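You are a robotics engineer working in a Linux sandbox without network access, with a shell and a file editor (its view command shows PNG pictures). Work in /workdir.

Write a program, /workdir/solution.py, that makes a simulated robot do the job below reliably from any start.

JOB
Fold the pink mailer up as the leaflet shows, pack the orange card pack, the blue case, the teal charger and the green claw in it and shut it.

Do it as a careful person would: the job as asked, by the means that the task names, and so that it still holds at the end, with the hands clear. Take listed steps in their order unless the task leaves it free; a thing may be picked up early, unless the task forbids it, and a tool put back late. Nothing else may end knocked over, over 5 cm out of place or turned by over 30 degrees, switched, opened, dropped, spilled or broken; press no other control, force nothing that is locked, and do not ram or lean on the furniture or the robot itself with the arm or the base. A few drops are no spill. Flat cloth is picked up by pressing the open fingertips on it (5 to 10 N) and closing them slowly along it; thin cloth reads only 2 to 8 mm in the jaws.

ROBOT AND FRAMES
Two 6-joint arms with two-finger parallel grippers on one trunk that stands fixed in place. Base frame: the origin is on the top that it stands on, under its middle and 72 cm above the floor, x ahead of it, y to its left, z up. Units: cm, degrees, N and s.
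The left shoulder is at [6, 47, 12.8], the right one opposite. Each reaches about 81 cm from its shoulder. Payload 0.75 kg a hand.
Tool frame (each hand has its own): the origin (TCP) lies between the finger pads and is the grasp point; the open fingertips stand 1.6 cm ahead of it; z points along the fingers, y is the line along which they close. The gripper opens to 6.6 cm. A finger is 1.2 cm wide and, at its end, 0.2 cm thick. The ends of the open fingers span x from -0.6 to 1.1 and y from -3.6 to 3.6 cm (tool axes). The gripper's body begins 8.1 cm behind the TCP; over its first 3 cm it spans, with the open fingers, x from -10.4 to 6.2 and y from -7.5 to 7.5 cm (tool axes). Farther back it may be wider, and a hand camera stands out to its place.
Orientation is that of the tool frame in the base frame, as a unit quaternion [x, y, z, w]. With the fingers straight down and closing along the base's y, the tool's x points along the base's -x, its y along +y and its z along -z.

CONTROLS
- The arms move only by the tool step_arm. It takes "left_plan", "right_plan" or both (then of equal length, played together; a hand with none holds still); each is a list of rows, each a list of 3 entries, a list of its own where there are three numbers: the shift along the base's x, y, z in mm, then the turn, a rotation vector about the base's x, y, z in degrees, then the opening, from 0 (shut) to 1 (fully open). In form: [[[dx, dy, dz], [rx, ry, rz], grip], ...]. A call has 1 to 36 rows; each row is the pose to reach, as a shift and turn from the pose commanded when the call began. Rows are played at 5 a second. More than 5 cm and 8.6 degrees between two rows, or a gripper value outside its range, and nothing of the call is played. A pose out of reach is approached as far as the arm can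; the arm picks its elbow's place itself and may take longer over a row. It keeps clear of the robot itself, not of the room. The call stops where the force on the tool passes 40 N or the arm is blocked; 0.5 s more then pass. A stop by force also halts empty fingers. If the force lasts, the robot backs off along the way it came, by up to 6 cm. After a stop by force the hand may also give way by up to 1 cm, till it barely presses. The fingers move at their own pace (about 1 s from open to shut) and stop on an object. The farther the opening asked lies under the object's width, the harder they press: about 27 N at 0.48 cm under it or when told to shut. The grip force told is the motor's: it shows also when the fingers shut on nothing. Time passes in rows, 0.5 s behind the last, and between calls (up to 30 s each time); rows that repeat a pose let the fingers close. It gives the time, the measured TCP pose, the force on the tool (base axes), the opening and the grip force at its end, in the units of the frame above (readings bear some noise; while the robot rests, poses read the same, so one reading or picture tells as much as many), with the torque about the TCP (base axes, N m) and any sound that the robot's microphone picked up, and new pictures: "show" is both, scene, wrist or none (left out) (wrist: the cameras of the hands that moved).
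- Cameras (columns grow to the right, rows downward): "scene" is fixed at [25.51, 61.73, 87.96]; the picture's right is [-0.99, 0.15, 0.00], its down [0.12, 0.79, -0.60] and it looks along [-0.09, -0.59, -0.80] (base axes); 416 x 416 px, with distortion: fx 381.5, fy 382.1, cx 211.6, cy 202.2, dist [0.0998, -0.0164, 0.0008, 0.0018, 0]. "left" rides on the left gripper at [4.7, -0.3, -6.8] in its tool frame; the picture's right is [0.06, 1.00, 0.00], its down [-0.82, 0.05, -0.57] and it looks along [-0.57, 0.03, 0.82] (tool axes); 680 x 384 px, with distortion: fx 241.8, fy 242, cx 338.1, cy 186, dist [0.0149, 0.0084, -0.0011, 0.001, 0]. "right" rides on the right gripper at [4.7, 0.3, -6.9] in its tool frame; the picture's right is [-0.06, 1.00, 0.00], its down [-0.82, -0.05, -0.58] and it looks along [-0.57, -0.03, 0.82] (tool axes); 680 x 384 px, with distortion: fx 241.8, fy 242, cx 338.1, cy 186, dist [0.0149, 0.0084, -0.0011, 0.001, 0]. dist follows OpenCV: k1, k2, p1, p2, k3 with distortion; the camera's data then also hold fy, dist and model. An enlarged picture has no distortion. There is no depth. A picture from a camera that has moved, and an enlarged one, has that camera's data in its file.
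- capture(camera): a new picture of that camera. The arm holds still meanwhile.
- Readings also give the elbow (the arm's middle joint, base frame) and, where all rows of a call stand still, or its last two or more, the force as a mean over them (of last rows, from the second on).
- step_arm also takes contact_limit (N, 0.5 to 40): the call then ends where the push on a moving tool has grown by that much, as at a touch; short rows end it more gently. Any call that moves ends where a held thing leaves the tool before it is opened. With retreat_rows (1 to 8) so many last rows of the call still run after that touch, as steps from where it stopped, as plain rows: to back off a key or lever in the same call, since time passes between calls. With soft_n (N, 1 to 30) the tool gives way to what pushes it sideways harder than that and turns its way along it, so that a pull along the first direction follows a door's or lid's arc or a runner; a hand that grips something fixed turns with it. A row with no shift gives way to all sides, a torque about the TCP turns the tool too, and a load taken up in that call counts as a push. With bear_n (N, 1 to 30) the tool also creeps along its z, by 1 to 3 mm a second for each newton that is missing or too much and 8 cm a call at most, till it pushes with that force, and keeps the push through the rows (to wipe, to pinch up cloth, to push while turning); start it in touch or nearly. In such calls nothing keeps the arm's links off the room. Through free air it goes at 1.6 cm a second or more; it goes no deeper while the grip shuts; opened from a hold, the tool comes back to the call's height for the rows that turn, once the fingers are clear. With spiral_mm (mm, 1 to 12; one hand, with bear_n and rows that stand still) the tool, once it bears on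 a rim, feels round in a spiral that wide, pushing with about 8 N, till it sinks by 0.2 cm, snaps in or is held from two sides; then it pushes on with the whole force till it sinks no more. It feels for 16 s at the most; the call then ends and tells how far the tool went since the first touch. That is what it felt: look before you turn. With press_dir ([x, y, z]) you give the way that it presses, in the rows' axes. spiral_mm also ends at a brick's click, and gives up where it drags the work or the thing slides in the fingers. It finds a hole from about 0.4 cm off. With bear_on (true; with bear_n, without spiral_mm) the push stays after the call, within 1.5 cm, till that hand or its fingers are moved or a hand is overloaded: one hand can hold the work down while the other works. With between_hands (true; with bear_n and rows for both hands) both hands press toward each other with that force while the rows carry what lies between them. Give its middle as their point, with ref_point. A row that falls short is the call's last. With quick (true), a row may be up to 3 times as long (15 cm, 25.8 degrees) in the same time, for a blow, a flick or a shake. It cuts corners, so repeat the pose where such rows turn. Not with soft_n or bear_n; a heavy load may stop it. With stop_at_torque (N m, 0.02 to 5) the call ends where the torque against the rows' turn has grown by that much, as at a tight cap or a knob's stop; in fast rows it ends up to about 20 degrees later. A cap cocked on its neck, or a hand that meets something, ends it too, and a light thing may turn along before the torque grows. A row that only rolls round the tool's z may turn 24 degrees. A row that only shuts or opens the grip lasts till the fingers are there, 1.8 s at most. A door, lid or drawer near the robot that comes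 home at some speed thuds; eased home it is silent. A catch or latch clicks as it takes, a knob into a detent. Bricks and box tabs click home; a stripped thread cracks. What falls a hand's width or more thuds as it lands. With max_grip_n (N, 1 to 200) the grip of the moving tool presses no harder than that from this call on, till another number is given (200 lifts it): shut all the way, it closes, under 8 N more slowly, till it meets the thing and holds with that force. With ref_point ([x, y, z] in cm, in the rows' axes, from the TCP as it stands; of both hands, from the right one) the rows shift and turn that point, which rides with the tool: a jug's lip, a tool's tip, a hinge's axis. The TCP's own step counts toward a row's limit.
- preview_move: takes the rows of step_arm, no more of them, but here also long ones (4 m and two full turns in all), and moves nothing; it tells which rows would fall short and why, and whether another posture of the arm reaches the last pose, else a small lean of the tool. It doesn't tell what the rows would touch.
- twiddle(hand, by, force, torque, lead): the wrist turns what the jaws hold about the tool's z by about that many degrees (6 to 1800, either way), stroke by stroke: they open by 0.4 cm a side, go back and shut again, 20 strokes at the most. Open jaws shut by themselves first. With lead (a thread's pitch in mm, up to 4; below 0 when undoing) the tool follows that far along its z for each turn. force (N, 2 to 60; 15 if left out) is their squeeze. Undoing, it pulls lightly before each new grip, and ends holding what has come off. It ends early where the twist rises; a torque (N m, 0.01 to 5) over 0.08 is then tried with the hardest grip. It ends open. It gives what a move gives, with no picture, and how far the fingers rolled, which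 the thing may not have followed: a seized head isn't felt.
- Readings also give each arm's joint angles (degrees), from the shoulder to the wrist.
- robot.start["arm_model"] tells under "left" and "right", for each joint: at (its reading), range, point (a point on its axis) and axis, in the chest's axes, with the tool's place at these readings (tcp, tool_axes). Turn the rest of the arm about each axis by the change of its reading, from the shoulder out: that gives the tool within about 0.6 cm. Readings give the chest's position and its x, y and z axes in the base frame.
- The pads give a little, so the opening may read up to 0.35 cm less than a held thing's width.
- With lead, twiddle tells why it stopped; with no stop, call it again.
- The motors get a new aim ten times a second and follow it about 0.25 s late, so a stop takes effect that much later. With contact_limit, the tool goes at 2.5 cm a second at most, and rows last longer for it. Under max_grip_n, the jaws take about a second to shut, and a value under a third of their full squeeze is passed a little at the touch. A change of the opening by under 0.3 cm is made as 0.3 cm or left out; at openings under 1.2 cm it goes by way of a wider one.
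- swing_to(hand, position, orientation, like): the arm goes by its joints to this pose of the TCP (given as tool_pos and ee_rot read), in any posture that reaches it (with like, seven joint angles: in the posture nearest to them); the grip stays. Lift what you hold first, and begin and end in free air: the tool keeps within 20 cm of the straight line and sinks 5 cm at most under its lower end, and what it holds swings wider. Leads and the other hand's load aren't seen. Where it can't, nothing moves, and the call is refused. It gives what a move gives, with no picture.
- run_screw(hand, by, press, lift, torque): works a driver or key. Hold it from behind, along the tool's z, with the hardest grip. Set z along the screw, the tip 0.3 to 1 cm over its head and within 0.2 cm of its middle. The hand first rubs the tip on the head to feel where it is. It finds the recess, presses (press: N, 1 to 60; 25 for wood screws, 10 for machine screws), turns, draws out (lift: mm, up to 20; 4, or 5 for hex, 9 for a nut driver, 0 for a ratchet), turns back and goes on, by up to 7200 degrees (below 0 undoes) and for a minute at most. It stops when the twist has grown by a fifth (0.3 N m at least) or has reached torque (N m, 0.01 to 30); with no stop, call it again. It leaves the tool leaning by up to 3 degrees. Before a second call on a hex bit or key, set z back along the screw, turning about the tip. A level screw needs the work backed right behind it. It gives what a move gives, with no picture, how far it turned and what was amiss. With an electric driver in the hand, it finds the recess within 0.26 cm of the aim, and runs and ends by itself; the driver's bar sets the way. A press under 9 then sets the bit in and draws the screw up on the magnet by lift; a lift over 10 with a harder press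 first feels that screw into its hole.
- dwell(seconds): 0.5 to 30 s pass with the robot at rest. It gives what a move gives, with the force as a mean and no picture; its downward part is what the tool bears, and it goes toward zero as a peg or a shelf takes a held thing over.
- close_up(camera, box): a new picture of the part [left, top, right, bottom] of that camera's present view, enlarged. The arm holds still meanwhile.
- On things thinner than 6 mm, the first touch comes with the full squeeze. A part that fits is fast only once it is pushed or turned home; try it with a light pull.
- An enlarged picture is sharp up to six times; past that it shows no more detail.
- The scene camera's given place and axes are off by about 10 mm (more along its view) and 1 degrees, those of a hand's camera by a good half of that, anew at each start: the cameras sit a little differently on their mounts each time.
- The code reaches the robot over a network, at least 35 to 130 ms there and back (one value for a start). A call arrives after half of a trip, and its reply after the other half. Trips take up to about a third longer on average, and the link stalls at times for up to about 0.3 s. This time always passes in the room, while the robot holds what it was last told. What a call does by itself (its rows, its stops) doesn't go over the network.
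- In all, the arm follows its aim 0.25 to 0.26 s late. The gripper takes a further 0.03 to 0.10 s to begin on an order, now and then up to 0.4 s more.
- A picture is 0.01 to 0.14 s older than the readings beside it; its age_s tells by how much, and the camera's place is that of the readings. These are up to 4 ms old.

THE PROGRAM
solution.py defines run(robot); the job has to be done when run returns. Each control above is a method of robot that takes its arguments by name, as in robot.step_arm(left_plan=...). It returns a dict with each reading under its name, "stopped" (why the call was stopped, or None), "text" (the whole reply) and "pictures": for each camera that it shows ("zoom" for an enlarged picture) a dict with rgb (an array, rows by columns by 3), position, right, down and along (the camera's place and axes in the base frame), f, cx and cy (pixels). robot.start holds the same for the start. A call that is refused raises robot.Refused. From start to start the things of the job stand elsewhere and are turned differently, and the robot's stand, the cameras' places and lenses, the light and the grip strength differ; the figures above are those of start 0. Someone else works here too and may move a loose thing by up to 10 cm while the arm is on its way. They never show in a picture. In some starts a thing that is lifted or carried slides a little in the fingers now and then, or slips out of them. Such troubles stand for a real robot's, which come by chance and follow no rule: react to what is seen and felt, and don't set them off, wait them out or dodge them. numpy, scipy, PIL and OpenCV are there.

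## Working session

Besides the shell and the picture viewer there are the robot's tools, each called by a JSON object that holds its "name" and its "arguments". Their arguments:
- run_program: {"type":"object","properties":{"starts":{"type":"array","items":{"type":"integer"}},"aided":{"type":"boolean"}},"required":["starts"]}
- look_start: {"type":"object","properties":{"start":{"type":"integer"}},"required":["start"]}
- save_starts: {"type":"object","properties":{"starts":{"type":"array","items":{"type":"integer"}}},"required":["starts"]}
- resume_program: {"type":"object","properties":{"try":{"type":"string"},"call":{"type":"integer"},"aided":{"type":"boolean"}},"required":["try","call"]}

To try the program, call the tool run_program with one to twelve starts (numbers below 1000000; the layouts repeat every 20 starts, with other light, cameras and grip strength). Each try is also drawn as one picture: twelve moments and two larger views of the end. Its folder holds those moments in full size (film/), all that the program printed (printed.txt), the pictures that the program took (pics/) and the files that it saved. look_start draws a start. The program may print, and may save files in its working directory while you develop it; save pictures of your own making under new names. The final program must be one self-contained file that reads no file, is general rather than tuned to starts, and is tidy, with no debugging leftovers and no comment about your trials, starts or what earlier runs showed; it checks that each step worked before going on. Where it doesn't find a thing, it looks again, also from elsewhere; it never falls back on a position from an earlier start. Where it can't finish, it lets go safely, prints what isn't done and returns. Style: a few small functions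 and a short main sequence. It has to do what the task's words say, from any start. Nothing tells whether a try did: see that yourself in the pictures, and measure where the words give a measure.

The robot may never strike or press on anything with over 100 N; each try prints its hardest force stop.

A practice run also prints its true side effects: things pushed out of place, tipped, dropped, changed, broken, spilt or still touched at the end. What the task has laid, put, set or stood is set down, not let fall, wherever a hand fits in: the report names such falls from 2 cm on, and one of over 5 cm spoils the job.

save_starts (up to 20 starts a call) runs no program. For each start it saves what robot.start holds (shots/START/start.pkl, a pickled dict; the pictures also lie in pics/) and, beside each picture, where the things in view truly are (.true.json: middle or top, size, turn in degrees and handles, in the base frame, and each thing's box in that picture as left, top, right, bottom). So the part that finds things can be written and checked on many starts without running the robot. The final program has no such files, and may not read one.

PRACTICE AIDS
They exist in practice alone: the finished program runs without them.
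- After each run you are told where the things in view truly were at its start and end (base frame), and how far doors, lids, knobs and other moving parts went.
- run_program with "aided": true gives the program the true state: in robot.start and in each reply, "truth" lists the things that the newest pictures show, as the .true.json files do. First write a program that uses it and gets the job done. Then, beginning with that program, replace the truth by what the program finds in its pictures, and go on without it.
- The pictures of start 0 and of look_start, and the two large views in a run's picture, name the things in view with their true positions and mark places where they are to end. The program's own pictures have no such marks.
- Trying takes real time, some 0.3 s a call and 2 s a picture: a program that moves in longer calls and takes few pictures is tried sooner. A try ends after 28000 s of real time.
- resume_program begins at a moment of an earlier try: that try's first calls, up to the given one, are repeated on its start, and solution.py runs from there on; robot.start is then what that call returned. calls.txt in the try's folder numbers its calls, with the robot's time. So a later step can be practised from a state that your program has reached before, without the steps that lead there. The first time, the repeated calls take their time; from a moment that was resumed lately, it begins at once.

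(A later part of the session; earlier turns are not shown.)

{"name": "run_program", "arguments": {"starts": [81,82,83,84,85,86,87,89,94,96,98,99], "aided": true}}

```text
start 81: the program ran to its end; ended at 1039 s after 418 calls; force stops 2, the hardest at 42 N; side effects: odds mailer on the floor; picture: runs/046_start81/film.png
truly, at the start (base frame, cm): pink mailer middle [21.5, -15.3, 0.2], turned 46.0 degrees; orange card pack middle [35.4, 17.7, 1.6], turned 49.0 degrees; pink mailer inside top [21.2, -15.0, 0.3], turned 46.0 degrees; blue case middle [41.7, 11.8, 1.6], turned 39.0 degrees; teal charger middle [52.0, 1.3, 1.7], turned 125.0 degrees; green claw middle [46.3, 6.0, 2.4], turned 53.0 degrees; small work board middle [43.5, 9.5, 0.3], turned 45.0 degrees; pink mailer right front ear middle [37.8, -12.4, 0.2], turned to -0.0 degrees (shut 90.0, open 0.0); pink mailer front wall middle [28.5, -22.1, 0.2], turned to 0.0 degrees (shut 90.0, open 0.0); pink mailer right inner wall middle [36.1, -0.3, 0.2], turned to 0.0 degrees (shut 90.0, open 0.0); pink mailer right outer wall middle [31.2, -5.2, 0.2], turned to 0.0 degrees (shut 90.0, open 0.0); pink mailer right wall top middle [33.7, -2.7, 0.2], turned to 0.0 degrees (shut 90.0, open 0.0); pink mailer right back ear middle [23.9, 1.1, 0.2], turned to 0.0 degrees (shut 90.0, open 0.0); pink mailer left front ear middle [19.0, -31.7, 0.2], turned to -0.0 degrees (shut 90.0, open 0.0); pink mailer right lid wing middle [15.8, 7.1, 0.2], turned to 0.0 degrees (shut 90.0, open 0.0); pink mailer back wall middle [14.4, -8.4, 0.2], turned to -0.0 degrees (shut 90.0, open 0.0)
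truly, at the end (base frame, cm): pink mailer middle [40.3, -27.3, -71.8], turned 87.0 degrees; orange card pack middle [35.4, 17.7, 1.6], turned 49.0 degrees; pink mailer inside top [39.9, -27.2, -71.7], turned 87.0 degrees; blue case middle [41.7, 11.8, 1.6], turned 39.0 degrees; teal charger middle [52.0, 1.3, 1.7], turned 125.0 degrees; green claw middle [46.3, 6.0, 2.4], turned 53.0 degrees
truly, parts that move: pink mailer right front ear turns from 90 (shut) to 0 (open) degrees: -0 at the start, -50.2 to 154.9 on the way, 91.7 at the end; pink mailer front wall turns from 90 (shut) to 0 (open) degrees: 0 at the start, 0 to 152.6 on the way, 90.3 at the end; pink mailer right inner wall turns from 90 (shut) to 0 (open) degrees: 0 at the start, 0 to 0 on the way, -0 at the end; pink mailer right outer wall turns from 90 (shut) to 0 (open) degrees: 0 at the start, 0 to 8.9 on the way, 0 at the end; pink mailer right wall top turns from 90 (shut) to 0 (open) degrees: 0 at the start, 0 to 0.3 on the way, 0.3 at the end; pink mailer right back ear turns from 90 (shut) to 0 (open) degrees: 0 at the start, 0 to 149.9 on the way, 85.4 at the end; pink mailer left front ear turns from 90 (shut) to 0 (open) degrees: -0 at the start, -50.2 to 149.1 on the way, 89.6 at the end; pink mailer right lid wing turns from 90 (shut) to 0 (open) degrees: 0 at the start, 0 to 0.2 on the way, 0.2 at the end
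Stopped: the mailer cannot be made out. Not done: fold the mailer, pack the orange card pack, pack the blue case, pack the teal charger, pack the green claw, shut the mailer.

start 82: the program ran to its end; ended at 1682 s after 698 calls; force stops 1, the hardest at 40 N; side effects: none; picture: runs/046_start82/film.png
truly, at the start (base frame, cm): pink mailer middle [18.8, -7.7, 0.2], turned 117.0 degrees; orange card pack middle [2.5, 27.5, 1.6], turned 94.0 degrees; pink mailer inside top [18.4, -7.9, 0.3], turned 117.0 degrees; blue case middle [11.1, 27.9, 1.6], turned 84.0 degrees; teal charger middle [25.9, 27.7, 1.7], turned 170.0 degrees; green claw middle [18.5, 27.0, 2.4], turned 98.0 degrees; pink mailer left inner wall middle [28.2, -26.4, 0.2], turned to 0.0 degrees (shut 90.0, open 0.0); pink mailer left wall top middle [26.7, -23.3, 0.2], turned to 0.0 degrees (shut 90.0, open 0.0); small work board middle [14.0, 27.5, 0.3], turned 90.0 degrees; pink mailer left outer wall middle [25.1, -20.2, 0.2], turned to 0.0 degrees (shut 90.0, open 0.0); pink mailer left front ear middle [33.5, -15.4, 0.2], turned to -0.0 degrees (shut 90.0, open 0.0); pink mailer left back ear middle [16.2, -24.1, 0.2], turned to 0.0 degrees (shut 90.0, open 0.0); pink mailer right front ear middle [21.3, 8.7, 0.2], turned to -0.0 degrees (shut 90.0, open 0.0); pink mailer left lid wing middle [6.7, -27.4, 0.2], turned to 0.0 degrees (shut 90.0, open 0.0); pink mailer right inner wall middle [9.3, 10.9, 0.2], turned to 0.0 degrees (shut 90.0, open 0.0)
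truly, at the end (base frame, cm): pink mailer middle [22.9, -16.7, 0.2], turned 29.0 degrees; pink mailer front wall middle [26.1, -22.6, 3.3], turned to 89.2 degrees (shut 90.0, open 0.0); pink mailer tuck flap middle [26.0, -22.3, 3.2], turned to 88.8 degrees (shut 90.0, open 0.0); small work board middle [14.0, 27.5, 0.3], turned 90.0 degrees; pink mailer left wall top middle [13.7, -21.8, 6.5], turned to 82.5 degrees (shut 90.0, open 0.0); pink mailer lid middle [22.8, -16.7, 6.2], turned to 90.8 degrees (shut 90.0, open 0.0); pink mailer left lid wing middle [14.4, -21.4, 3.9], turned to 91.0 degrees (shut 90.0, open 0.0); pink mailer left inner wall middle [14.0, -21.6, 3.4], turned to 96.7 degrees (shut 90.0, open 0.0); pink mailer left outer wall middle [13.4, -22.0, 3.3], turned to 89.6 degrees (shut 90.0, open 0.0); pink mailer right wall top middle [32.1, -11.6, 6.5], turned to 84.8 degrees (shut 90.0, open 0.0); pink mailer right lid wing middle [31.3, -12.1, 3.9], turned to 91.5 degrees (shut 90.0, open 0.0); pink mailer right inner wall middle [31.7, -11.8, 3.4], turned to 94.6 degrees (shut 90.0, open 0.0); pink mailer right outer wall middle [32.4, -11.5, 3.3], turned to 89.6 degrees (shut 90.0, open 0.0); pink mailer back wall middle [19.7, -11.0, 3.3], turned to 91.2 degrees (shut 90.0, open 0.0)
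truly, parts that move: pink mailer left inner wall turns from 90 (shut) to 0 (open) degrees: 0 at the start, 0 to 110.5 on the way, 96.7 at the end; pink mailer left wall top turns from 90 (shut) to 0 (open) degrees: 0 at the start, -0.1 to 97.4 on the way, 82.5 at the end; pink mailer left outer wall turns from 90 (shut) to 0 (open) degrees: 0 at the start, 0 to 90 on the way, 89.6 at the end; pink mailer left front ear turns from 90 (shut) to 0 (open) degrees: -0 at the start, -47.3 to 150.7 on the way, 89.6 at the end; pink mailer left back ear turns from 90 (shut) to 0 (open) degrees: 0 at the start, 0 to 151.3 on the way, 89.6 at the end; pink mailer right front ear turns from 90 (shut) to 0 (open) degrees: -0 at the start, -47.3 to 155.7 on the way, 89.6 at the end; pink mailer left lid wing turns from 90 (shut) to 0 (open) degrees: 0 at the start, 0 to 154.3 on the way, 91 at the end; pink mailer right inner wall turns from 90 (shut) to 0 (open) degrees: 0 at the start, 0 to 111.5 on the way, 94.6 at the end

start 83: the program ran to its end; ended at 1621 s after 649 calls; force stops 1, the hardest at 40 N; side effects: none; picture: runs/046_start83/film.png
truly, at the start (base frame, cm): pink mailer middle [18.5, -7.8, 0.2], turned 113.0 degrees; orange card pack middle [2.5, 27.5, 1.6], turned 94.0 degrees; pink mailer inside top [18.2, -7.9, 0.3], turned 113.0 degrees; blue case middle [11.1, 27.9, 1.6], turned 84.0 degrees; teal charger middle [25.9, 27.7, 1.7], turned 170.0 degrees; green claw middle [18.5, 27.0, 2.4], turned 98.0 degrees; pink mailer left inner wall middle [26.7, -27.0, 0.2], turned to 0.0 degrees (shut 90.0, open 0.0); pink mailer left wall top middle [25.4, -23.8, 0.2], turned to 0.0 degrees (shut 90.0, open 0.0); small work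 board middle [14.0, 27.5, 0.3], turned 90.0 degrees; pink mailer left outer wall middle [24.0, -20.6, 0.2], turned to 0.0 degrees (shut 90.0, open 0.0); pink mailer left front ear middle [32.7, -16.4, 0.2], turned to -0.0 degrees (shut 90.0, open 0.0); pink mailer left back ear middle [14.9, -24.0, 0.2], turned to 0.0 degrees (shut 90.0, open 0.0); pink mailer right front ear middle [22.2, 8.4, 0.2], turned to -0.0 degrees (shut 90.0, open 0.0); pink mailer right inner wall middle [10.4, 11.5, 0.2], turned to 0.0 degrees (shut 90.0, open 0.0); pink mailer left lid wing middle [5.2, -26.5, 0.2], turned to 0.0 degrees (shut 90.0, open 0.0)
truly, at the end (base frame, cm): pink mailer middle [19.2, -6.2, 0.2], turned -132.0 degrees; orange card pack middle [24.2, -2.2, 1.3], turned -45.0 degrees; pink mailer inside top [19.5, -6.4, 0.3], turned -132.0 degrees; blue case middle [15.3, -12.1, 1.3], turned -40.0 degrees; teal charger middle [20.7, -4.9, 1.4], turned 44.0 degrees; green claw middle [18.5, -8.3, 2.1], turned -41.0 degrees; small work board middle [14.0, 27.5, 0.3], turned 90.0 degrees; pink mailer right lid wing middle [16.1, -16.3, 13.1], turned to 90.5 degrees (shut 90.0, open 0.0); pink mailer tuck flap middle [24.3, -10.7, 22.2], turned to 1.3 degrees (shut 90.0, open 0.0); pink mailer lid middle [24.3, -10.6, 13.0], turned to -0.2 degrees (shut 90.0, open 0.0); pink mailer right back ear middle [15.0, -16.5, 3.2], turned to 89.6 degrees (shut 90.0, open 0.0); pink mailer right wall top middle [12.2, -14.0, 6.5], turned to 84.0 degrees (shut 90.0, open 0.0); pink mailer back wall middle [24.2, -10.6, 3.3], turned to 89.7 degrees (shut 90.0, open 0.0); pink mailer right outer wall middle [12.0, -14.3, 3.3], turned to 89.6 degrees (shut 90.0, open 0.0); pink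 mailer right inner wall middle [12.5, -13.7, 3.4], turned to 95.4 degrees (shut 90.0, open 0.0)
truly, parts that move: pink mailer left inner wall turns from 90 (shut) to 0 (open) degrees: 0 at the start, 0 to 110.4 on the way, 91.6 at the end; pink mailer left wall top turns from 90 (shut) to 0 (open) degrees: 0 at the start, 0 to 99 on the way, 87.8 at the end; pink mailer left outer wall turns from 90 (shut) to 0 (open) degrees: 0 at the start, 0 to 90.2 on the way, 89.6 at the end; pink mailer left front ear turns from 90 (shut) to 0 (open) degrees: -0 at the start, -30.2 to 151.4 on the way, 89.6 at the end; pink mailer left back ear turns from 90 (shut) to 0 (open) degrees: 0 at the start, 0 to 151.7 on the way, 89.6 at the end; pink mailer right front ear turns from 90 (shut) to 0 (open) degrees: -0 at the start, -30.2 to 153 on the way, 89.6 at the end; pink mailer right inner wall turns from 90 (shut) to 0 (open) degrees: 0 at the start, 0 to 109.5 on the way, 95.4 at the end; pink mailer left lid wing turns from 90 (shut) to 0 (open) degrees: 0 at the start, 0 to 0.6 on the way, 0.4 at the end
Stopped: folding the wing- did not work. Not done: shut the mailer.

start 84: the program ran to its end; ended at 1984 s after 750 calls; force stops 0; side effects: none; picture: runs/046_start84/film.png
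truly, at the start (base frame, cm): pink mailer middle [17.2, -26.0, 0.2], turned 48.0 degrees; orange card pack middle [31.8, 14.1, 1.6], turned 49.0 degrees; pink mailer inside top [16.9, -25.8, 0.3], turned 48.0 degrees; blue case middle [38.2, 8.3, 1.6], turned 39.0 degrees; teal charger middle [48.5, -2.2, 1.7], turned 125.0 degrees; green claw middle [42.8, 2.5, 2.4], turned 53.0 degrees; small work board middle [40.0, 6.0, 0.3], turned 45.0 degrees; pink mailer right inner wall middle [31.3, -10.5, 0.2], turned to 0.0 degrees (shut 90.0, open 0.0); pink mailer right front ear middle [33.5, -22.5, 0.2], turned to -0.0 degrees (shut 90.0, open 0.0); pink mailer right wall top middle [29.0, -13.1, 0.2], turned to 0.0 degrees (shut 90.0, open 0.0); pink mailer right outer wall middle [26.6, -15.6, 0.2], turned to 0.0 degrees (shut 90.0, open 0.0); pink mailer front wall middle [24.5, -32.6, 0.2], turned to 0.0 degrees (shut 90.0, open 0.0); pink mailer right lid wing middle [10.8, -3.9, 0.2], turned to 0.0 degrees (shut 90.0, open 0.0); pink mailer left front ear middle [15.4, -42.5, 0.2], turned to -0.0 degrees (shut 90.0, open 0.0); pink mailer back wall middle [10.0, -19.4, 0.2], turned to -0.0 degrees (shut 90.0, open 0.0); pink mailer left outer wall middle [7.8, -36.4, 0.2], turned to 0.0 degrees (shut 90.0, open 0.0)
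truly, at the end (base frame, cm): pink mailer middle [31.2, -20.6, 0.2], turned 42.0 degrees; pink mailer inside top [30.9, -20.3, 0.3], turned 42.0 degrees; pink mailer left front ear middle [25.8, -30.4, 3.2], turned to 89.6 degrees (shut 90.0, open 0.0); pink mailer left wall top middle [23.4, -27.7, 6.4], turned to 93.6 degrees (shut 90.0, open 0.0); pink mailer left lid wing middle [24.0, -27.1, 3.9], turned to 90.8 degrees (shut 90.0, open 0.0); pink mailer left outer wall middle [23.1, -27.9, 3.3], turned to 89.6 degrees (shut 90.0, open 0.0); pink mailer front wall middle [35.7, -25.6, 3.3], turned to 89.2 degrees (shut 90.0, open 0.0); pink mailer left inner wall middle [23.6, -27.4, 3.3], turned to 85.7 degrees (shut 90.0, open 0.0); pink mailer tuck flap middle [35.5, -25.4, 3.2], turned to 88.8 degrees (shut 90.0, open 0.0); pink mailer lid middle [31.2, -20.6, 6.2], turned to 90.8 degrees (shut 90.0, open 0.0); pink mailer back wall middle [26.8, -15.7, 3.3], turned to 91.2 degrees (shut 90.0, open 0.0); pink mailer right wall top middle [39.1, -13.6, 6.5], turned to 87.0 degrees (shut 90.0, open 0.0); pink mailer right lid wing middle [38.5, -14.2, 3.9], turned to 90.7 degrees (shut 90.0, open 0.0); pink mailer right inner wall middle [38.8, -13.9, 3.4], turned to 92.3 degrees (shut 90.0, open 0.0); pink mailer right outer wall middle [39.3, -13.4, 3.3], turned to 89.6 degrees (shut 90.0, open 0.0)
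truly, parts that move: pink mailer right inner wall turns from 90 (shut) to 0 (open) degrees: 0 at the start, 0 to 111.3 on the way, 92.3 at the end; pink mailer right front ear turns from 90 (shut) to 0 (open) degrees: -0 at the start, -37 to 155.8 on the way, 89.6 at the end; pink mailer right wall top turns from 90 (shut) to 0 (open) degrees: 0 at the start, -0.1 to 93.3 on the way, 87 at the end; pink mailer right outer wall turns from 90 (shut) to 0 (open) degrees: 0 at the start, 0 to 90.3 on the way, 89.6 at the end; pink mailer front wall turns from 90 (shut) to 0 (open) degrees: 0 at the start, 0 to 149.2 on the way, 89.2 at the end; pink mailer right lid wing turns from 90 (shut) to 0 (open) degrees: 0 at the start, 0 to 156.2 on the way, 90.7 at the end; pink mailer left front ear turns from 90 (shut) to 0 (open) degrees: -0 at the start, -37 to 149.4 on the way, 89.6 at the end; pink mailer back wall turns from 90 (shut) to 0 (open) degrees: -0 at the start, -0 to 91.2 on the way, 91.2 at the end

start 85: the program ran to its end; ended at 1764 s after 676 calls; force stops 1, the hardest at 46 N; side effects: none; picture: runs/046_start85/film.png
truly, at the start (base frame, cm): pink mailer middle [17.8, -19.4, 0.2], turned 64.0 degrees; orange card pack middle [32.4, 13.5, 1.6], turned 47.0 degrees; pink mailer inside top [17.5, -19.2, 0.3], turned 64.0 degrees; blue case middle [38.6, 7.4, 1.6], turned 37.0 degrees; teal charger middle [48.5, -3.4, 1.7], turned 123.0 degrees; green claw middle [42.9, 1.5, 2.4], turned 51.0 degrees; small work board middle [40.2, 5.1, 0.3], turned 43.0 degrees; pink mailer right inner wall middle [26.8, -0.5, 0.2], turned to 0.0 degrees (shut 90.0, open 0.0); pink mailer right wall top middle [25.4, -3.6, 0.2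], turned to 0.0 degrees (shut 90.0, open 0.0); pink mailer right outer wall middle [23.9, -6.8, 0.2], turned to 0.0 degrees (shut 90.0, open 0.0); pink mailer right front ear middle [32.4, -11.4, 0.2], turned to -0.0 degrees (shut 90.0, open 0.0); pink mailer front wall middle [26.7, -23.6, 0.2], turned to 0.0 degrees (shut 90.0, open 0.0); pink mailer right back ear middle [14.9, -3.1, 0.2], turned to 0.0 degrees (shut 90.0, open 0.0); pink mailer left front ear middle [20.8, -35.7, 0.2], turned to -0.0 degrees (shut 90.0, open 0.0); pink mailer back wall middle [9.0, -15.2, 0.2], turned to -0.0 degrees (shut 90.0, open 0.0); pink mailer left outer wall middle [11.8, -32.0, 0.2], turned to 0.0 degrees (shut 90.0, open 0.0)
truly, at the end (base frame, cm): pink mailer middle [16.1, -15.2, 4.2], turned 103.0 degrees; orange card pack middle [33.7, 16.0, 1.6], turned 44.0 degrees; pink mailer inside top [15.7, -15.3, 4.1], turned 103.0 degrees; blue case middle [39.6, 9.6, 1.6], turned 34.0 degrees; teal charger middle [48.8, -1.9, 1.7], turned 119.0 degrees; green claw middle [43.6, 3.3, 2.4], turned 48.0 degrees; pink mailer left inner wall middle [20.9, -35.6, 4.3], turned to -0.0 degrees (shut 90.0, open 0.0); pink mailer left wall top middle [20.1, -32.2, 4.3], turned to 0.5 degrees (shut 90.0, open 0.0); pink mailer left front ear middle [19.7, -25.2, 9.2], turned to 88.8 degrees (shut 90.0, open 0.0); pink mailer left outer wall middle [19.3, -28.8, 4.2], turned to 0.6 degrees (shut 90.0, open 0.0); pink mailer left back ear middle [10.6, -27.4, 3.3], turned to 87.8 degrees (shut 90.0, open 0.0); pink mailer front wall middle [19.6, -14.3, 10.8], turned to 85.4 degrees (shut 90.0, open 0.0); pink mailer left lid wing middle [1.2, -31.2, 0.4], turned to 0.3 degrees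 (shut 90.0, open 0.0)
truly, parts that move: pink mailer right inner wall turns from 90 (shut) to 0 (open) degrees: 0 at the start, 0 to 143.2 on the way, 83.4 at the end; pink mailer right wall top turns from 90 (shut) to 0 (open) degrees: 0 at the start, -5.4 to 67.1 on the way, 11.2 at the end; pink mailer right outer wall turns from 90 (shut) to 0 (open) degrees: 0 at the start, 0 to 90.5 on the way, 51 at the end; pink mailer right front ear turns from 90 (shut) to 0 (open) degrees: -0 at the start, -49.2 to 155.1 on the way, 87.2 at the end; pink mailer front wall turns from 90 (shut) to 0 (open) degrees: 0 at the start, 0 to 152.3 on the way, 85.4 at the end; pink mailer right back ear turns from 90 (shut) to 0 (open) degrees: 0 at the start, 0 to 151.6 on the way, 89.3 at the end; pink mailer left front ear turns from 90 (shut) to 0 (open) degrees: -0 at the start, -49.2 to 151.1 on the way, 88.8 at the end; pink mailer back wall turns from 90 (shut) to 0 (open) degrees: -0 at the start, -0.1 to 92 on the way, 40 at the end
Stopped: locking a side did not work. Not done: fold the mailer, pack the orange card pack, pack the blue case, pack the teal charger, pack the green claw, shut the mailer.

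start 86: the program ran to its end; ended at 1135 s after 483 calls; force stops 5, the hardest at 43 N; side effects: none; picture: runs/046_start86/film.png
truly, at the start (base frame, cm): pink mailer middle [20.0, -19.4, 0.2], turned 7.0 degrees; orange card pack middle [35.4, 17.7, 1.6], turned 49.0 degrees; pink mailer inside top [20.0, -19.0, 0.3], turned 7.0 degrees; blue case middle [41.7, 11.8, 1.6], turned 39.0 degrees; teal charger middle [52.0, 1.3, 1.7], turned 125.0 degrees; green claw middle [46.3, 6.0, 2.4], turned 53.0 degrees; small work board middle [43.5, 9.5, 0.3], turned 45.0 degrees; pink mailer right lid wing middle [29.6, 1.6, 0.2], turned to 0.0 degrees (shut 90.0, open 0.0); pink mailer right outer wall middle [33.9, -17.7, 0.2], turned to 0.0 degrees (shut 90.0, open 0.0); pink mailer right wall top middle [37.4, -17.2, 0.2], turned to 0.0 degrees (shut 90.0, open 0.0); pink mailer tuck flap middle [16.5, 9.2, 0.2], turned to -0.0 degrees (shut 90.0, open 0.0); pink mailer right back ear middle [32.2, -8.1, 0.2], turned to 0.0 degrees (shut 90.0, open 0.0); pink mailer right front ear middle [34.6, -27.3, 0.2], turned to -0.0 degrees (shut 90.0, open 0.0); pink mailer right inner wall middle [40.8, -16.8, 0.2], turned to 0.0 degrees (shut 90.0, open 0.0); pink mailer lid middle [17.7, -0.1, 0.2], turned to 0.0 degrees (shut 90.0, open 0.0); pink mailer back wall middle [18.8, -9.6, 0.2], turned to -0.0 degrees (shut 90.0, open 0.0)
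truly, at the end (base frame, cm): pink mailer middle [11.7, -11.4, 0.2], turned -129.0 degrees; orange card pack middle [35.4, 17.7, 1.6], turned 49.0 degrees; pink mailer inside top [12.0, -11.6, 0.3], turned -129.0 degrees; blue case middle [41.7, 11.8, 1.6], turned 39.0 degrees; teal charger middle [52.0, 1.3, 1.7], turned 125.0 degrees; green claw middle [46.3, 6.0, 2.4], turned 53.0 degrees; pink mailer tuck flap middle [29.7, -25.8, 14.9], turned to 0.3 degrees (shut 90.0, open 0.0); pink mailer right lid wing middle [16.9, -31.0, 8.8], turned to 0.4 degrees (shut 90.0, open 0.0); pink mailer lid middle [24.3, -21.5, 8.7], turned to -0.1 degrees (shut 90.0, open 0.0); pink mailer right back ear middle [10.5, -23.9, 4.4], turned to 88.7 degrees (shut 90.0, open 0.0); pink mailer left lid wing middle [32.0, -12.2, 8.8], turned to 0.3 degrees (shut 90.0, open 0.0); pink mailer back wall middle [18.7, -17.0, 2.3], turned to 41.8 degrees (shut 90.0, open 0.0)
truly, parts that move: pink mailer right lid wing turns from 90 (shut) to 0 (open) degrees: 0 at the start, 0 to 0.6 on the way, 0.4 at the end; pink mailer right outer wall turns from 90 (shut) to 0 (open) degrees: 0 at the start, -0.1 to 0.4 on the way, 0.2 at the end; pink mailer right wall top turns from 90 (shut) to 0 (open) degrees: 0 at the start, -0.1 to 0 on the way, -0.1 at the end; pink mailer tuck flap turns from 90 (shut) to 0 (open) degrees: -0 at the start, -0 to 0.4 on the way, 0.3 at the end; pink mailer right back ear turns from 90 (shut) to 0 (open) degrees: 0 at the start, 0 to 149.5 on the way, 88.7 at the end; pink mailer right front ear turns from 90 (shut) to 0 (open) degrees: -0 at the start, -35.1 to 0.1 on the way, -7.3 at the end; pink mailer right inner wall turns from 90 (shut) to 0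 (open) degrees: 0 at the start, 0 to 0.2 on the way, 0.1 at the end; pink mailer lid turns from 90 (shut) to 0 (open) degrees: 0 at the start, -0.1 to 0.1 on the way, -0.1 at the end
Stopped: folding the front ear+ did not work. Not done: fold the mailer, pack the orange card pack, pack the blue case, pack the teal charger, pack the green claw, shut the mailer.

start 87: the program ran to its end; ended at 58 s after 39 calls; force stops 0; side effects: none; picture: runs/046_start87/film.png
truly, at the start (base frame, cm): pink mailer middle [23.7, -21.4, 0.2], turned 74.0 degrees; orange card pack middle [35.1, 16.3, 1.6], turned 52.0 degrees; pink mailer inside top [23.3, -21.3, 0.3], turned 74.0 degrees; blue case middle [41.8, 10.8, 1.6], turned 42.0 degrees; teal charger middle [52.6, 0.8, 1.7], turned 128.0 degrees; green claw middle [46.6, 5.2, 2.4], turned 56.0 degrees; small work board middle [43.6, 8.6, 0.3], turned 48.0 degrees; pink mailer right inner wall middle [29.6, -1.3, 0.2], turned to 0.0 degrees (shut 90.0, open 0.0); pink mailer right wall top middle [28.6, -4.6, 0.2], turned to 0.0 degrees (shut 90.0, open 0.0); pink mailer right outer wall middle [27.7, -7.9, 0.2], turned to 0.0 degrees (shut 90.0, open 0.0); pink mailer right front ear middle [36.8, -11.2, 0.2], turned to -0.0 degrees (shut 90.0, open 0.0); pink mailer right back ear middle [18.2, -5.7, 0.2], turned to 0.0 degrees (shut 90.0, open 0.0); pink mailer front wall middle [33.1, -24.1, 0.2], turned to 0.0 degrees (shut 90.0, open 0.0); pink mailer back wall middle [14.3, -18.6, 0.2], turned to -0.0 degrees (shut 90.0, open 0.0); pink mailer left front ear middle [29.2, -37.0, 0.2], turned to -0.0 degrees (shut 90.0, open 0.0); pink mailer left outer wall middle [19.8, -34.8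, 0.2], turned to 0.0 degrees (shut 90.0, open 0.0)
truly, at the end (base frame, cm): pink mailer middle [23.7, -21.4, 0.2], turned 74.0 degrees; orange card pack middle [35.1, 16.3, 1.6], turned 52.0 degrees; pink mailer inside top [23.3, -21.3, 0.3], turned 74.0 degrees; teal charger middle [52.6, 0.8, 1.7], turned 128.0 degrees; green claw middle [46.6, 5.2, 2.4], turned 56.0 degrees; pink mailer left front ear middle [29.2, -37.0, 0.2], turned to -0.0 degrees (shut 90.0, open 0.0); pink mailer left inner wall middle [17.8, -41.4, 0.2], turned to 0.0 degrees (shut 90.0, open 0.0); pink mailer left wall top middle [18.8, -38.2, 0.2], turned to 0.0 degrees (shut 90.0, open 0.0); pink mailer left outer wall middle [19.8, -34.8, 0.2], turned to 0.0 degrees (shut 90.0, open 0.0); pink mailer front wall middle [33.1, -24.1, 0.2], turned to 0.0 degrees (shut 90.0, open 0.0); pink mailer left back ear middle [10.6, -31.6, 0.2], turned to 0.0 degrees (shut 90.0, open 0.0); pink mailer back wall middle [14.3, -18.6, 0.2], turned to -0.0 degrees (shut 90.0, open 0.0); pink mailer right front ear middle [36.8, -11.2, 0.2], turned to -0.0 degrees (shut 90.0, open 0.0); pink mailer left lid wing middle [1.5, -27.4, 0.2], turned to 0.0 degrees (shut 90.0, open 0.0)
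truly, parts that move: pink mailer right inner wall turns from 90 (shut) to 0 (open) degrees: 0 at the start, 0 to 0 on the way, 0 at the end; pink mailer right wall top turns from 90 (shut) to 0 (open) degrees: 0 at the start, 0 to 0 on the way, 0 at the end; pink mailer right outer wall turns from 90 (shut) to 0 (open) degrees: 0 at the start, 0 to 0 on the way, 0 at the end; pink mailer right front ear turns from 90 (shut) to 0 (open) degrees: -0 at the start, -0 to -0 on the way, -0 at the end; pink mailer right back ear turns from 90 (shut) to 0 (open) degrees: 0 at the start, 0 to 0 on the way, 0 at the end; pink mailer front wall turns from 90 (shut) to 0 (open) degrees: 0 at the start, 0 to 0 on the way, 0 at the end; pink mailer back wall turns from 90 (shut) to 0 (open) degrees: -0 at the start, -0 to -0 on the way, -0 at the end; pink mailer left front ear turns from 90 (shut) to 0 (open) degrees: -0 at the start, -0 to -0 on the way, -0 at the end
Stopped: the right hand cannot get a view of the mailer. Not done: fold the mailer, pack the orange card pack, pack the blue case, pack the teal charger, pack the green claw, shut the mailer.

start 89: the program ran to its end; ended at 1868 s after 703 calls; force stops 0; side effects: none; picture: runs/046_start89/film.png
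truly, at the start (base frame, cm): pink mailer middle [14.2, -24.0, 0.2], turned 58.0 degrees; orange card pack middle [31.8, 14.1, 1.6], turned 49.0 degrees; pink mailer inside top [13.9, -23.8, 0.3], turned 58.0 degrees; blue case middle [38.2, 8.3, 1.6], turned 39.0 degrees; teal charger middle [48.5, -2.2, 1.7], turned 125.0 degrees; green claw middle [42.8, 2.5, 2.4], turned 53.0 degrees; small work board middle [40.0, 6.0, 0.3], turned 45.0 degrees; pink mailer right front ear middle [29.6, -17.6, 0.2], turned to -0.0 degrees (shut 90.0, open 0.0); pink mailer right inner wall middle [25.3, -6.2, 0.2], turned to 0.0 degrees (shut 90.0, open 0.0); pink mailer front wall middle [22.5, -29.1, 0.2], turned to 0.0 degrees (shut 90.0, open 0.0); pink mailer right wall top middle [23.5, -9.1, 0.2], turned to 0.0 degrees (shut 90.0, open 0.0); pink mailer right outer wall middle [21.6, -12.1, 0.2], turned to 0.0 degrees (shut 90.0, open 0.0); pink mailer right back ear middle [13.2, -7.4, 0.2], turned to 0.0 degrees (shut 90.0, open 0.0); pink mailer left front ear middle [15.3, -40.5, 0.2], turned to -0.0 degrees (shut 90.0, open 0.0); pink mailer right lid wing middle [4.0, -3.4, 0.2], turned to 0.0 degrees (shut 90.0, open 0.0); pink mailer back wall middle [5.9, -18.8, 0.2], turned to -0.0 degrees (shut 90.0, open 0.0)
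truly, at the end (base frame, cm): pink mailer middle [21.7, -11.7, 5.0], turned 123.0 degrees; orange card pack middle [31.8, 14.1, 1.6], turned 49.0 degrees; pink mailer inside top [21.4, -11.9, 4.9], turned 123.0 degrees; blue case middle [38.2, 8.3, 1.6], turned 39.0 degrees; teal charger middle [48.5, -2.2, 1.7], turned 125.0 degrees; green claw middle [42.8, 2.5, 2.4], turned 53.0 degrees; pink mailer left inner wall middle [33.0, -29.3, 5.2], turned to 0.9 degrees (shut 90.0, open 0.0); pink mailer left wall top middle [31.2, -26.4, 5.1], turned to 0.8 degrees (shut 90.0, open 0.0); pink mailer left front ear middle [27.7, -20.4, 10.0], turned to 88.3 degrees (shut 90.0, open 0.0); pink mailer left outer wall middle [29.3, -23.5, 5.1], turned to 0.6 degrees (shut 90.0, open 0.0); pink mailer left back ear middle [21.1, -24.7, 3.2], turned to 87.6 degrees (shut 90.0, open 0.0); pink mailer left lid wing middle [13.6, -31.3, 0.2], turned to 0.1 degrees (shut 90.0, open 0.0); pink mailer front wall middle [23.7, -10.4, 12.1], turned to 87.3 degrees (shut 90.0, open 0.0); pink mailer back wall middle [15.3, -15.9, 0.2], turned to 47.0 degrees (shut 90.0, open 0.0); pink mailer lid middle [7.2, -21.1, 0.2], turned to 0.1 degrees (shut 90.0, open 0.0)
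truly, parts that move: pink mailer right front ear turns from 90 (shut) to 0 (open) degrees: -0 at the start, -28.9 to 154.2 on the way, 88.2 at the end; pink mailer right inner wall turns from 90 (shut) to 0 (open) degrees: 0 at the start, 0 to 149.4 on the way, 76.4 at the end; pink mailer front wall turns from 90 (shut) to 0 (open) degrees: 0 at the start, 0 to 147.3 on the way, 87.3 at the end; pink mailer right wall top turns from 90 (shut) to 0 (open) degrees: 0 at the start, -15.2 to 68.7 on the way, 27 at the end; pink mailer right outer wall turns from 90 (shut) to 0 (open) degrees: 0 at the start, 0 to 90.5 on the way, 48.5 at the end; pink mailer right back ear turns from 90 (shut) to 0 (open) degrees: 0 at the start, 0 to 149.6 on the way, 88.7 at the end; pink mailer left front ear turns from 90 (shut) to 0 (open) degrees: -0 at the start, -28.9 to 150.9 on the way, 88.3 at the end; pink mailer right lid wing turns from 90 (shut) to 0 (open) degrees: 0 at the start, -2.6 to 8.1 on the way, -1.4 at the end
Stopped: locking a side did not work. Not done: fold the mailer, pack the orange card pack, pack the blue case, pack the teal charger, pack the green claw, shut the mailer.

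start 94: the program ran to its end; ended at 1887 s after 728 calls; force stops 0; side effects: none; picture: runs/046_start94/film.png
truly, at the start (base frame, cm): pink mailer middle [13.9, -18.8, 0.2], turned 49.0 degrees; orange card pack middle [31.8, 14.1, 1.6], turned 49.0 degrees; pink mailer inside top [13.6, -18.5, 0.3], turned 49.0 degrees; blue case middle [38.2, 8.3, 1.6], turned 39.0 degrees; teal charger middle [48.5, -2.2, 1.7], turned 125.0 degrees; green claw middle [42.8, 2.5, 2.4], turned 53.0 degrees; small work board middle [40.0, 6.0, 0.3], turned 45.0 degrees; pink mailer right front ear middle [30.0, -15.0, 0.2], turned to -0.0 degrees (shut 90.0, open 0.0); pink mailer right inner wall middle [27.6, -3.0, 0.2], turned to 0.0 degrees (shut 90.0, open 0.0); pink mailer right wall top middle [25.3, -5.6, 0.2], turned to 0.0 degrees (shut 90.0, open 0.0); pink mailer front wall middle [21.2, -25.2, 0.2], turned to 0.0 degrees (shut 90.0, open 0.0); pink mailer right outer wall middle [23.0, -8.2, 0.2], turned to 0.0 degrees (shut 90.0, open 0.0); pink mailer right back ear middle [15.4, -2.3, 0.2], turned to 0.0 degrees (shut 90.0, open 0.0); pink mailer left front ear middle [12.3, -35.3, 0.2], turned to -0.0 degrees (shut 90.0, open 0.0); pink mailer back wall middle [6.4, -12.4, 0.2], turned to -0.0 degrees (shut 90.0, open 0.0); pink mailer left outer wall middle [4.7, -29.4, 0.2], turned to 0.0 degrees (shut 90.0, open 0.0)
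truly, at the end (base frame, cm): pink mailer left front ear middle [21.6, -27.9, 3.2], turned to 89.6 degrees (shut 90.0, open 0.0); pink mailer front wall middle [31.9, -24.3, 3.3], turned to 89.2 degrees (shut 90.0, open 0.0); pink mailer tuck flap middle [31.7, -24.1, 3.2], turned to 88.8 degrees (shut 90.0, open 0.0); pink mailer left wall top middle [19.5, -24.9, 6.5], turned to 84.9 degrees (shut 90.0, open 0.0); pink mailer left lid wing middle [20.2, -24.5, 3.9], turned to 91.1 degrees (shut 90.0, open 0.0); pink mailer left inner wall middle [19.8, -24.7, 3.4], turned to 94.4 degrees (shut 90.0, open 0.0); pink mailer left outer wall middle [19.2, -25.1, 3.3], turned to 89.6 degrees (shut 90.0, open 0.0); pink mailer lid middle [28.0, -18.8, 6.2], turned to 90.8 degrees (shut 90.0, open 0.0); pink mailer right wall top middle [36.7, -12.8, 6.4], turned to 92.5 degrees (shut 90.0, open 0.0); pink mailer right lid wing middle [36.0, -13.3, 3.9], turned to 90.3 degrees (shut 90.0, open 0.0); pink mailer right inner wall middle [36.3, -13.0, 3.3], turned to 86.9 degrees (shut 90.0, open 0.0); pink mailer right outer wall middle [36.9, -12.6, 3.3], turned to 89.6 degrees (shut 90.0, open 0.0); pink mailer back wall middle [24.3, -13.5, 3.3], turned to 91.2 degrees (shut 90.0, open 0.0)
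truly, parts that move: pink mailer right front ear turns from 90 (shut) to 0 (open) degrees: -0 at the start, -41.8 to 155.6 on the way, 89.6 at the end; pink mailer right inner wall turns from 90 (shut) to 0 (open) degrees: 0 at the start, 0 to 110.7 on the way, 86.9 at the end; pink mailer right wall top turns from 90 (shut) to 0 (open) degrees: 0 at the start, -0.3 to 98.7 on the way, 92.5 at the end; pink mailer front wall turns from 90 (shut) to 0 (open) degrees: 0 at the start, 0 to 150.3 on the way, 89.2 at the end; pink mailer right outer wall turns from 90 (shut) to 0 (open) degrees: 0 at the start, 0 to 90.3 on the way, 89.6 at the end; pink mailer right back ear turns from 90 (shut) to 0 (open) degrees: 0 at the start, 0 to 150.1 on the way, 89.6 at the end; pink mailer left front ear turns from 90 (shut) to 0 (open) degrees: -0 at the start, -41.8 to 149.1 on the way, 89.6 at the end; pink mailer back wall turns from 90 (shut) to 0 (open) degrees: -0 at the start, -0.1 to 91.2 on the way, 91.2 at the end

start 96: the program ran to its end; ended at 2054 s after 835 calls; force stops 6, the hardest at 58 N; side effects: none; picture: runs/046_start96/film.png
truly, at the start (base frame, cm): pink mailer middle [15.1, -21.4, 0.2], turned 37.0 degrees; orange card pack middle [31.8, 14.1, 1.6], turned 49.0 degrees; pink mailer inside top [14.9, -21.1, 0.3], turned 37.0 degrees; blue case middle [38.2, 8.3, 1.6], turned 39.0 degrees; teal charger middle [48.5, -2.2, 1.7], turned 125.0 degrees; green claw middle [42.8, 2.5, 2.4], turned 53.0 degrees; small work board middle [40.0, 6.0, 0.3], turned 45.0 degrees; pink mailer right inner wall middle [31.8, -8.7, 0.2], turned to 0.0 degrees (shut 90.0, open 0.0); pink mailer right wall top middle [29.0, -10.8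, 0.2], turned to 0.0 degrees (shut 90.0, open 0.0); pink mailer right front ear middle [31.7, -20.9, 0.2], turned to -0.0 degrees (shut 90.0, open 0.0); pink mailer right back ear middle [20.0, -5.5, 0.2], turned to 0.0 degrees (shut 90.0, open 0.0); pink mailer right outer wall middle [26.3, -12.9, 0.2], turned to 0.0 degrees (shut 90.0, open 0.0); pink mailer right lid wing middle [12.8, 1.5, 0.2], turned to 0.0 degrees (shut 90.0, open 0.0); pink mailer front wall middle [21.1, -29.2, 0.2], turned to 0.0 degrees (shut 90.0, open 0.0); pink mailer back wall middle [9.2, -13.6, 0.2], turned to -0.0 degrees (shut 90.0, open 0.0); pink mailer left front ear middle [10.3, -37.3, 0.2], turned to -0.0 degrees (shut 90.0, open 0.0)
truly, at the end (base frame, cm): pink mailer middle [32.0, -20.3, 0.2], turned 45.0 degrees; pink mailer left wall top middle [24.6, -27.7, 6.5], turned to 88.5 degrees (shut 90.0, open 0.0); pink mailer left lid wing middle [25.2, -27.2, 3.9], turned to 89.4 degrees (shut 90.0, open 0.0); pink mailer left outer wall middle [24.3, -27.9, 3.3], turned to 89.6 degrees (shut 90.0, open 0.0); pink mailer left inner wall middle [24.8, -27.4, 3.4], turned to 90.9 degrees (shut 90.0, open 0.0); pink mailer front wall middle [36.7, -25.0, 3.3], turned to 89.4 degrees (shut 90.0, open 0.0); pink mailer tuck flap middle [36.5, -24.8, 3.2], turned to 88.5 degrees (shut 90.0, open 0.0); pink mailer lid middle [32.0, -20.2, 6.2], turned to 91.1 degrees (shut 90.0, open 0.0); pink mailer back wall middle [27.4, -15.6, 3.3], turned to 90.9 degrees (shut 90.0, open 0.0); pink mailer right wall top middle [39.5, -12.8, 6.4], turned to 92.2 degrees (shut 90.0, open 0.0); pink mailer right lid wing middle [38.9, -13.4, 3.9], turned to 90.3 degrees (shut 90.0, open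 0.0); pink mailer right inner wall middle [39.2, -13.1, 3.3], turned to 87.2 degrees (shut 90.0, open 0.0); pink mailer right outer wall middle [39.7, -12.6, 3.3], turned to 89.6 degrees (shut 90.0, open 0.0)
truly, parts that move: pink mailer right inner wall turns from 90 (shut) to 0 (open) degrees: 0 at the start, 0 to 109 on the way, 87.2 at the end; pink mailer right wall top turns from 90 (shut) to 0 (open) degrees: 0 at the start, -0.4 to 98.3 on the way, 92.2 at the end; pink mailer right front ear turns from 90 (shut) to 0 (open) degrees: -0 at the start, -34.8 to 155.3 on the way, 89.6 at the end; pink mailer right back ear turns from 90 (shut) to 0 (open) degrees: 0 at the start, 0 to 149.5 on the way, 89.6 at the end; pink mailer right outer wall turns from 90 (shut) to 0 (open) degrees: 0 at the start, -0.1 to 90 on the way, 89.6 at the end; pink mailer right lid wing turns from 90 (shut) to 0 (open) degrees: 0 at the start, 0 to 155.6 on the way, 90.3 at the end; pink mailer front wall turns from 90 (shut) to 0 (open) degrees: 0 at the start, 0 to 148.6 on the way, 89.4 at the end; pink mailer back wall turns from 90 (shut) to 0 (open) degrees: -0 at the start, -0.1 to 91.2 on the way, 90.9 at the end
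Stopped: folding the lid did not work. Not done: shut the mailer.

start 98: the program ran to its end; ended at 1840 s after 709 calls; force stops 2, the hardest at 41 N; side effects: none; picture: runs/046_start98/film.png
truly, at the start (base frame, cm): pink mailer middle [24.3, -20.1, 0.2], turned 20.0 degrees; orange card pack middle [32.1, 18.3, 1.6], turned 59.0 degrees; pink mailer inside top [24.2, -19.7, 0.3], turned 20.0 degrees; blue case middle [39.4, 13.6, 1.6], turned 49.0 degrees; teal charger middle [51.3, 4.9, 1.7], turned 135.0 degrees; green claw middle [44.9, 8.6, 2.4], turned 63.0 degrees; small work board middle [41.5, 11.6, 0.3], turned 55.0 degrees; pink mailer right lid wing middle [29.0, 2.5, 0.2], turned to 0.0 degrees (shut 90.0, open 0.0); pink mailer right back ear middle [33.7, -6.4, 0.2], turned to 0.0 degrees (shut 90.0, open 0.0); pink mailer right outer wall middle [37.5, -15.3, 0.2], turned to 0.0 degrees (shut 90.0, open 0.0); pink mailer tuck flap middle [14.5, 6.9, 0.2], turned to -0.0 degrees (shut 90.0, open 0.0); pink mailer right wall top middle [40.8, -14.1, 0.2], turned to 0.0 degrees (shut 90.0, open 0.0); pink mailer lid middle [17.7, -1.8, 0.2], turned to 0.0 degrees (shut 90.0, open 0.0); pink mailer right front ear middle [40.3, -24.6, 0.2], turned to -0.0 degrees (shut 90.0, open 0.0); pink mailer back wall middle [21.0, -10.8, 0.2], turned to -0.0 degrees (shut 90.0, open 0.0); pink mailer right inner wall middle [44.0, -12.9, 0.2], turned to 0.0 degrees (shut 90.0, open 0.0)
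truly, at the end (base frame, cm): pink mailer inside top [31.9, -18.3, 0.3], turned 46.0 degrees; pink mailer left front ear middle [27.6, -28.7, 3.2], turned to 89.6 degrees (shut 90.0, open 0.0); pink mailer left wall top middle [25.0, -26.1, 6.5], turned to 86.4 degrees (shut 90.0, open 0.0); pink mailer left lid wing middle [25.6, -25.5, 3.9], turned to 92.6 degrees (shut 90.0, open 0.0); pink mailer left outer wall middle [24.7, -26.4, 3.3], turned to 89.6 degrees (shut 90.0, open 0.0); pink mailer left inner wall middle [25.2, -25.9, 3.4], turned to 92.9 degrees (shut 90.0, open 0.0); pink mailer front wall middle [37.1, -23.2, 3.3], turned to 89.2 degrees (shut 90.0, open 0.0); pink mailer tuck flap middle [36.9, -23.0, 3.2], turned to 88.8 degrees (shut 90.0, open 0.0); pink mailer lid middle [32.2, -18.5, 6.2], turned to 90.8 degrees (shut 90.0, open 0.0); pink mailer back wall middle [27.5, -14.0, 3.3], turned to 91.2 degrees (shut 90.0, open 0.0); pink mailer right wall top middle [39.5, -10.9, 6.4], turned to 92.1 degrees (shut 90.0, open 0.0); pink mailer right lid wing middle [39.0, -11.5, 3.9], turned to 89.5 degrees (shut 90.0, open 0.0); pink mailer right inner wall middle [39.2, -11.2, 3.3], turned to 87.3 degrees (shut 90.0, open 0.0); pink mailer right outer wall middle [39.7, -10.7, 3.3], turned to 89.6 degrees (shut 90.0, open 0.0); small work board middle [41.5, 11.6, 0.3], turned 55.0 degrees
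truly, parts that move: pink mailer right lid wing turns from 90 (shut) to 0 (open) degrees: 0 at the start, 0 to 154.2 on the way, 89.5 at the end; pink mailer right back ear turns from 90 (shut) to 0 (open) degrees: 0 at the start, 0 to 152.5 on the way, 89.6 at the end; pink mailer right outer wall turns from 90 (shut) to 0 (open) degrees: 0 at the start, 0 to 90.2 on the way, 89.6 at the end; pink mailer tuck flap turns from 90 (shut) to 0 (open) degrees: -0 at the start, -0 to 113.8 on the way, 88.8 at the end; pink mailer right wall top turns from 90 (shut) to 0 (open) degrees: 0 at the start, -0.1 to 98.3 on the way, 92.1 at the end; pink mailer lid turns from 90 (shut) to 0 (open) degrees: 0 at the start, -1.4 to 90.8 on the way, 90.8 at the end; pink mailer right front ear turns from 90 (shut) to 0 (open) degrees: -0 at the start, -39.5 to 156.8 on the way, 89.6 at the end; pink mailer back wall turns from 90 (shut) to 0 (open) degrees: -0 at the start, -0 to 91.2 on the way, 91.2 at the end

start 99: the program ran to its end; ended at 2105 s after 858 calls; force stops 0; side effects: none; picture: runs/046_start99/film.png
truly, at the start (base frame, cm): pink mailer middle [12.6, -27.7, 0.2], turned 59.0 degrees; orange card pack middle [12.7, 21.9, 1.6], turned 50.0 degrees; pink mailer inside top [12.2, -27.5, 0.3], turned 59.0 degrees; blue case middle [19.2, 16.2, 1.6], turned 40.0 degrees; teal charger middle [29.8, 5.9, 1.7], turned 126.0 degrees; green claw middle [24.0, 10.5, 2.4], turned 54.0 degrees; pink mailer right front ear middle [27.8, -21.1, 0.2], turned to -0.0 degrees (shut 90.0, open 0.0); small work board middle [21.0, 13.9, 0.3], turned 46.0 degrees; pink mailer right wall top middle [21.6, -12.7, 0.2], turned to 0.0 degrees (shut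 90.0, open 0.0); pink mailer right outer wall middle [19.8, -15.7, 0.2], turned to 0.0 degrees (shut 90.0, open 0.0); pink mailer right inner wall middle [23.3, -9.8, 0.2], turned to 0.0 degrees (shut 90.0, open 0.0); pink mailer front wall middle [21.0, -32.7, 0.2], turned to 0.0 degrees (shut 90.0, open 0.0); pink mailer right back ear middle [11.2, -11.2, 0.2], turned to 0.0 degrees (shut 90.0, open 0.0); pink mailer left front ear middle [14.0, -44.2, 0.2], turned to -0.0 degrees (shut 90.0, open 0.0); pink mailer back wall middle [4.2, -22.7, 0.2], turned to -0.0 degrees (shut 90.0, open 0.0); pink mailer left outer wall middle [5.4, -39.7, 0.2], turned to 0.0 degrees (shut 90.0, open 0.0)
truly, at the end (base frame, cm): pink mailer middle [32.3, -15.7, 0.2], turned 46.0 degrees; pink mailer inside top [32.0, -15.5, 0.3], turned 46.0 degrees; pink mailer left wall top middle [25.0, -23.3, 6.4], turned to 91.4 degrees (shut 90.0, open 0.0); pink mailer left outer wall middle [24.8, -23.6, 3.3], turned to 89.6 degrees (shut 90.0, open 0.0); pink mailer left lid wing middle [25.6, -22.8, 3.9], turned to 89.4 degrees (shut 90.0, open 0.0); pink mailer left inner wall middle [25.2, -23.1, 3.3], turned to 87.9 degrees (shut 90.0, open 0.0); pink mailer front wall middle [37.1, -20.4, 3.3], turned to 89.2 degrees (shut 90.0, open 0.0); pink mailer tuck flap middle [36.9, -20.2, 3.2], turned to 88.8 degrees (shut 90.0, open 0.0); pink mailer lid middle [32.3, -15.7, 6.2], turned to 90.8 degrees (shut 90.0, open 0.0); pink mailer back wall middle [27.5, -11.2, 3.3], turned to 91.2 degrees (shut 90.0, open 0.0); small work board middle [21.0, 13.9, 0.3], turned 46.0 degrees; pink mailer right front ear middle [42.2, -10.7, 3.2], turned to 89.6 degrees (shut 90.0, open 0.0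); pink mailer right wall top middle [39.6, -8.2, 6.5], turned to 82.7 degrees (shut 90.0, open 0.0); pink mailer right lid wing middle [39.0, -8.8, 3.9], turned to 89.5 degrees (shut 90.0, open 0.0); pink mailer right inner wall middle [39.3, -8.4, 3.4], turned to 96.6 degrees (shut 90.0, open 0.0)
truly, parts that move: pink mailer right front ear turns from 90 (shut) to 0 (open) degrees: -0 at the start, -53 to 158.4 on the way, 89.6 at the end; pink mailer right wall top turns from 90 (shut) to 0 (open) degrees: 0 at the start, -0.2 to 93.6 on the way, 82.7 at the end; pink mailer right outer wall turns from 90 (shut) to 0 (open) degrees: 0 at the start, 0 to 90 on the way, 89.6 at the end; pink mailer right inner wall turns from 90 (shut) to 0 (open) degrees: 0 at the start, 0 to 110.3 on the way, 96.6 at the end; pink mailer front wall turns from 90 (shut) to 0 (open) degrees: 0 at the start, 0 to 153.8 on the way, 89.2 at the end; pink mailer right back ear turns from 90 (shut) to 0 (open) degrees: 0 at the start, 0 to 155 on the way, 89.6 at the end; pink mailer left front ear turns from 90 (shut) to 0 (open) degrees: -0 at the start, -53 to 149.7 on the way, 89.6 at the end; pink mailer back wall turns from 90 (shut) to 0 (open) degrees: -0 at the start, -0 to 91.2 on the way, 91.2 at the end
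```

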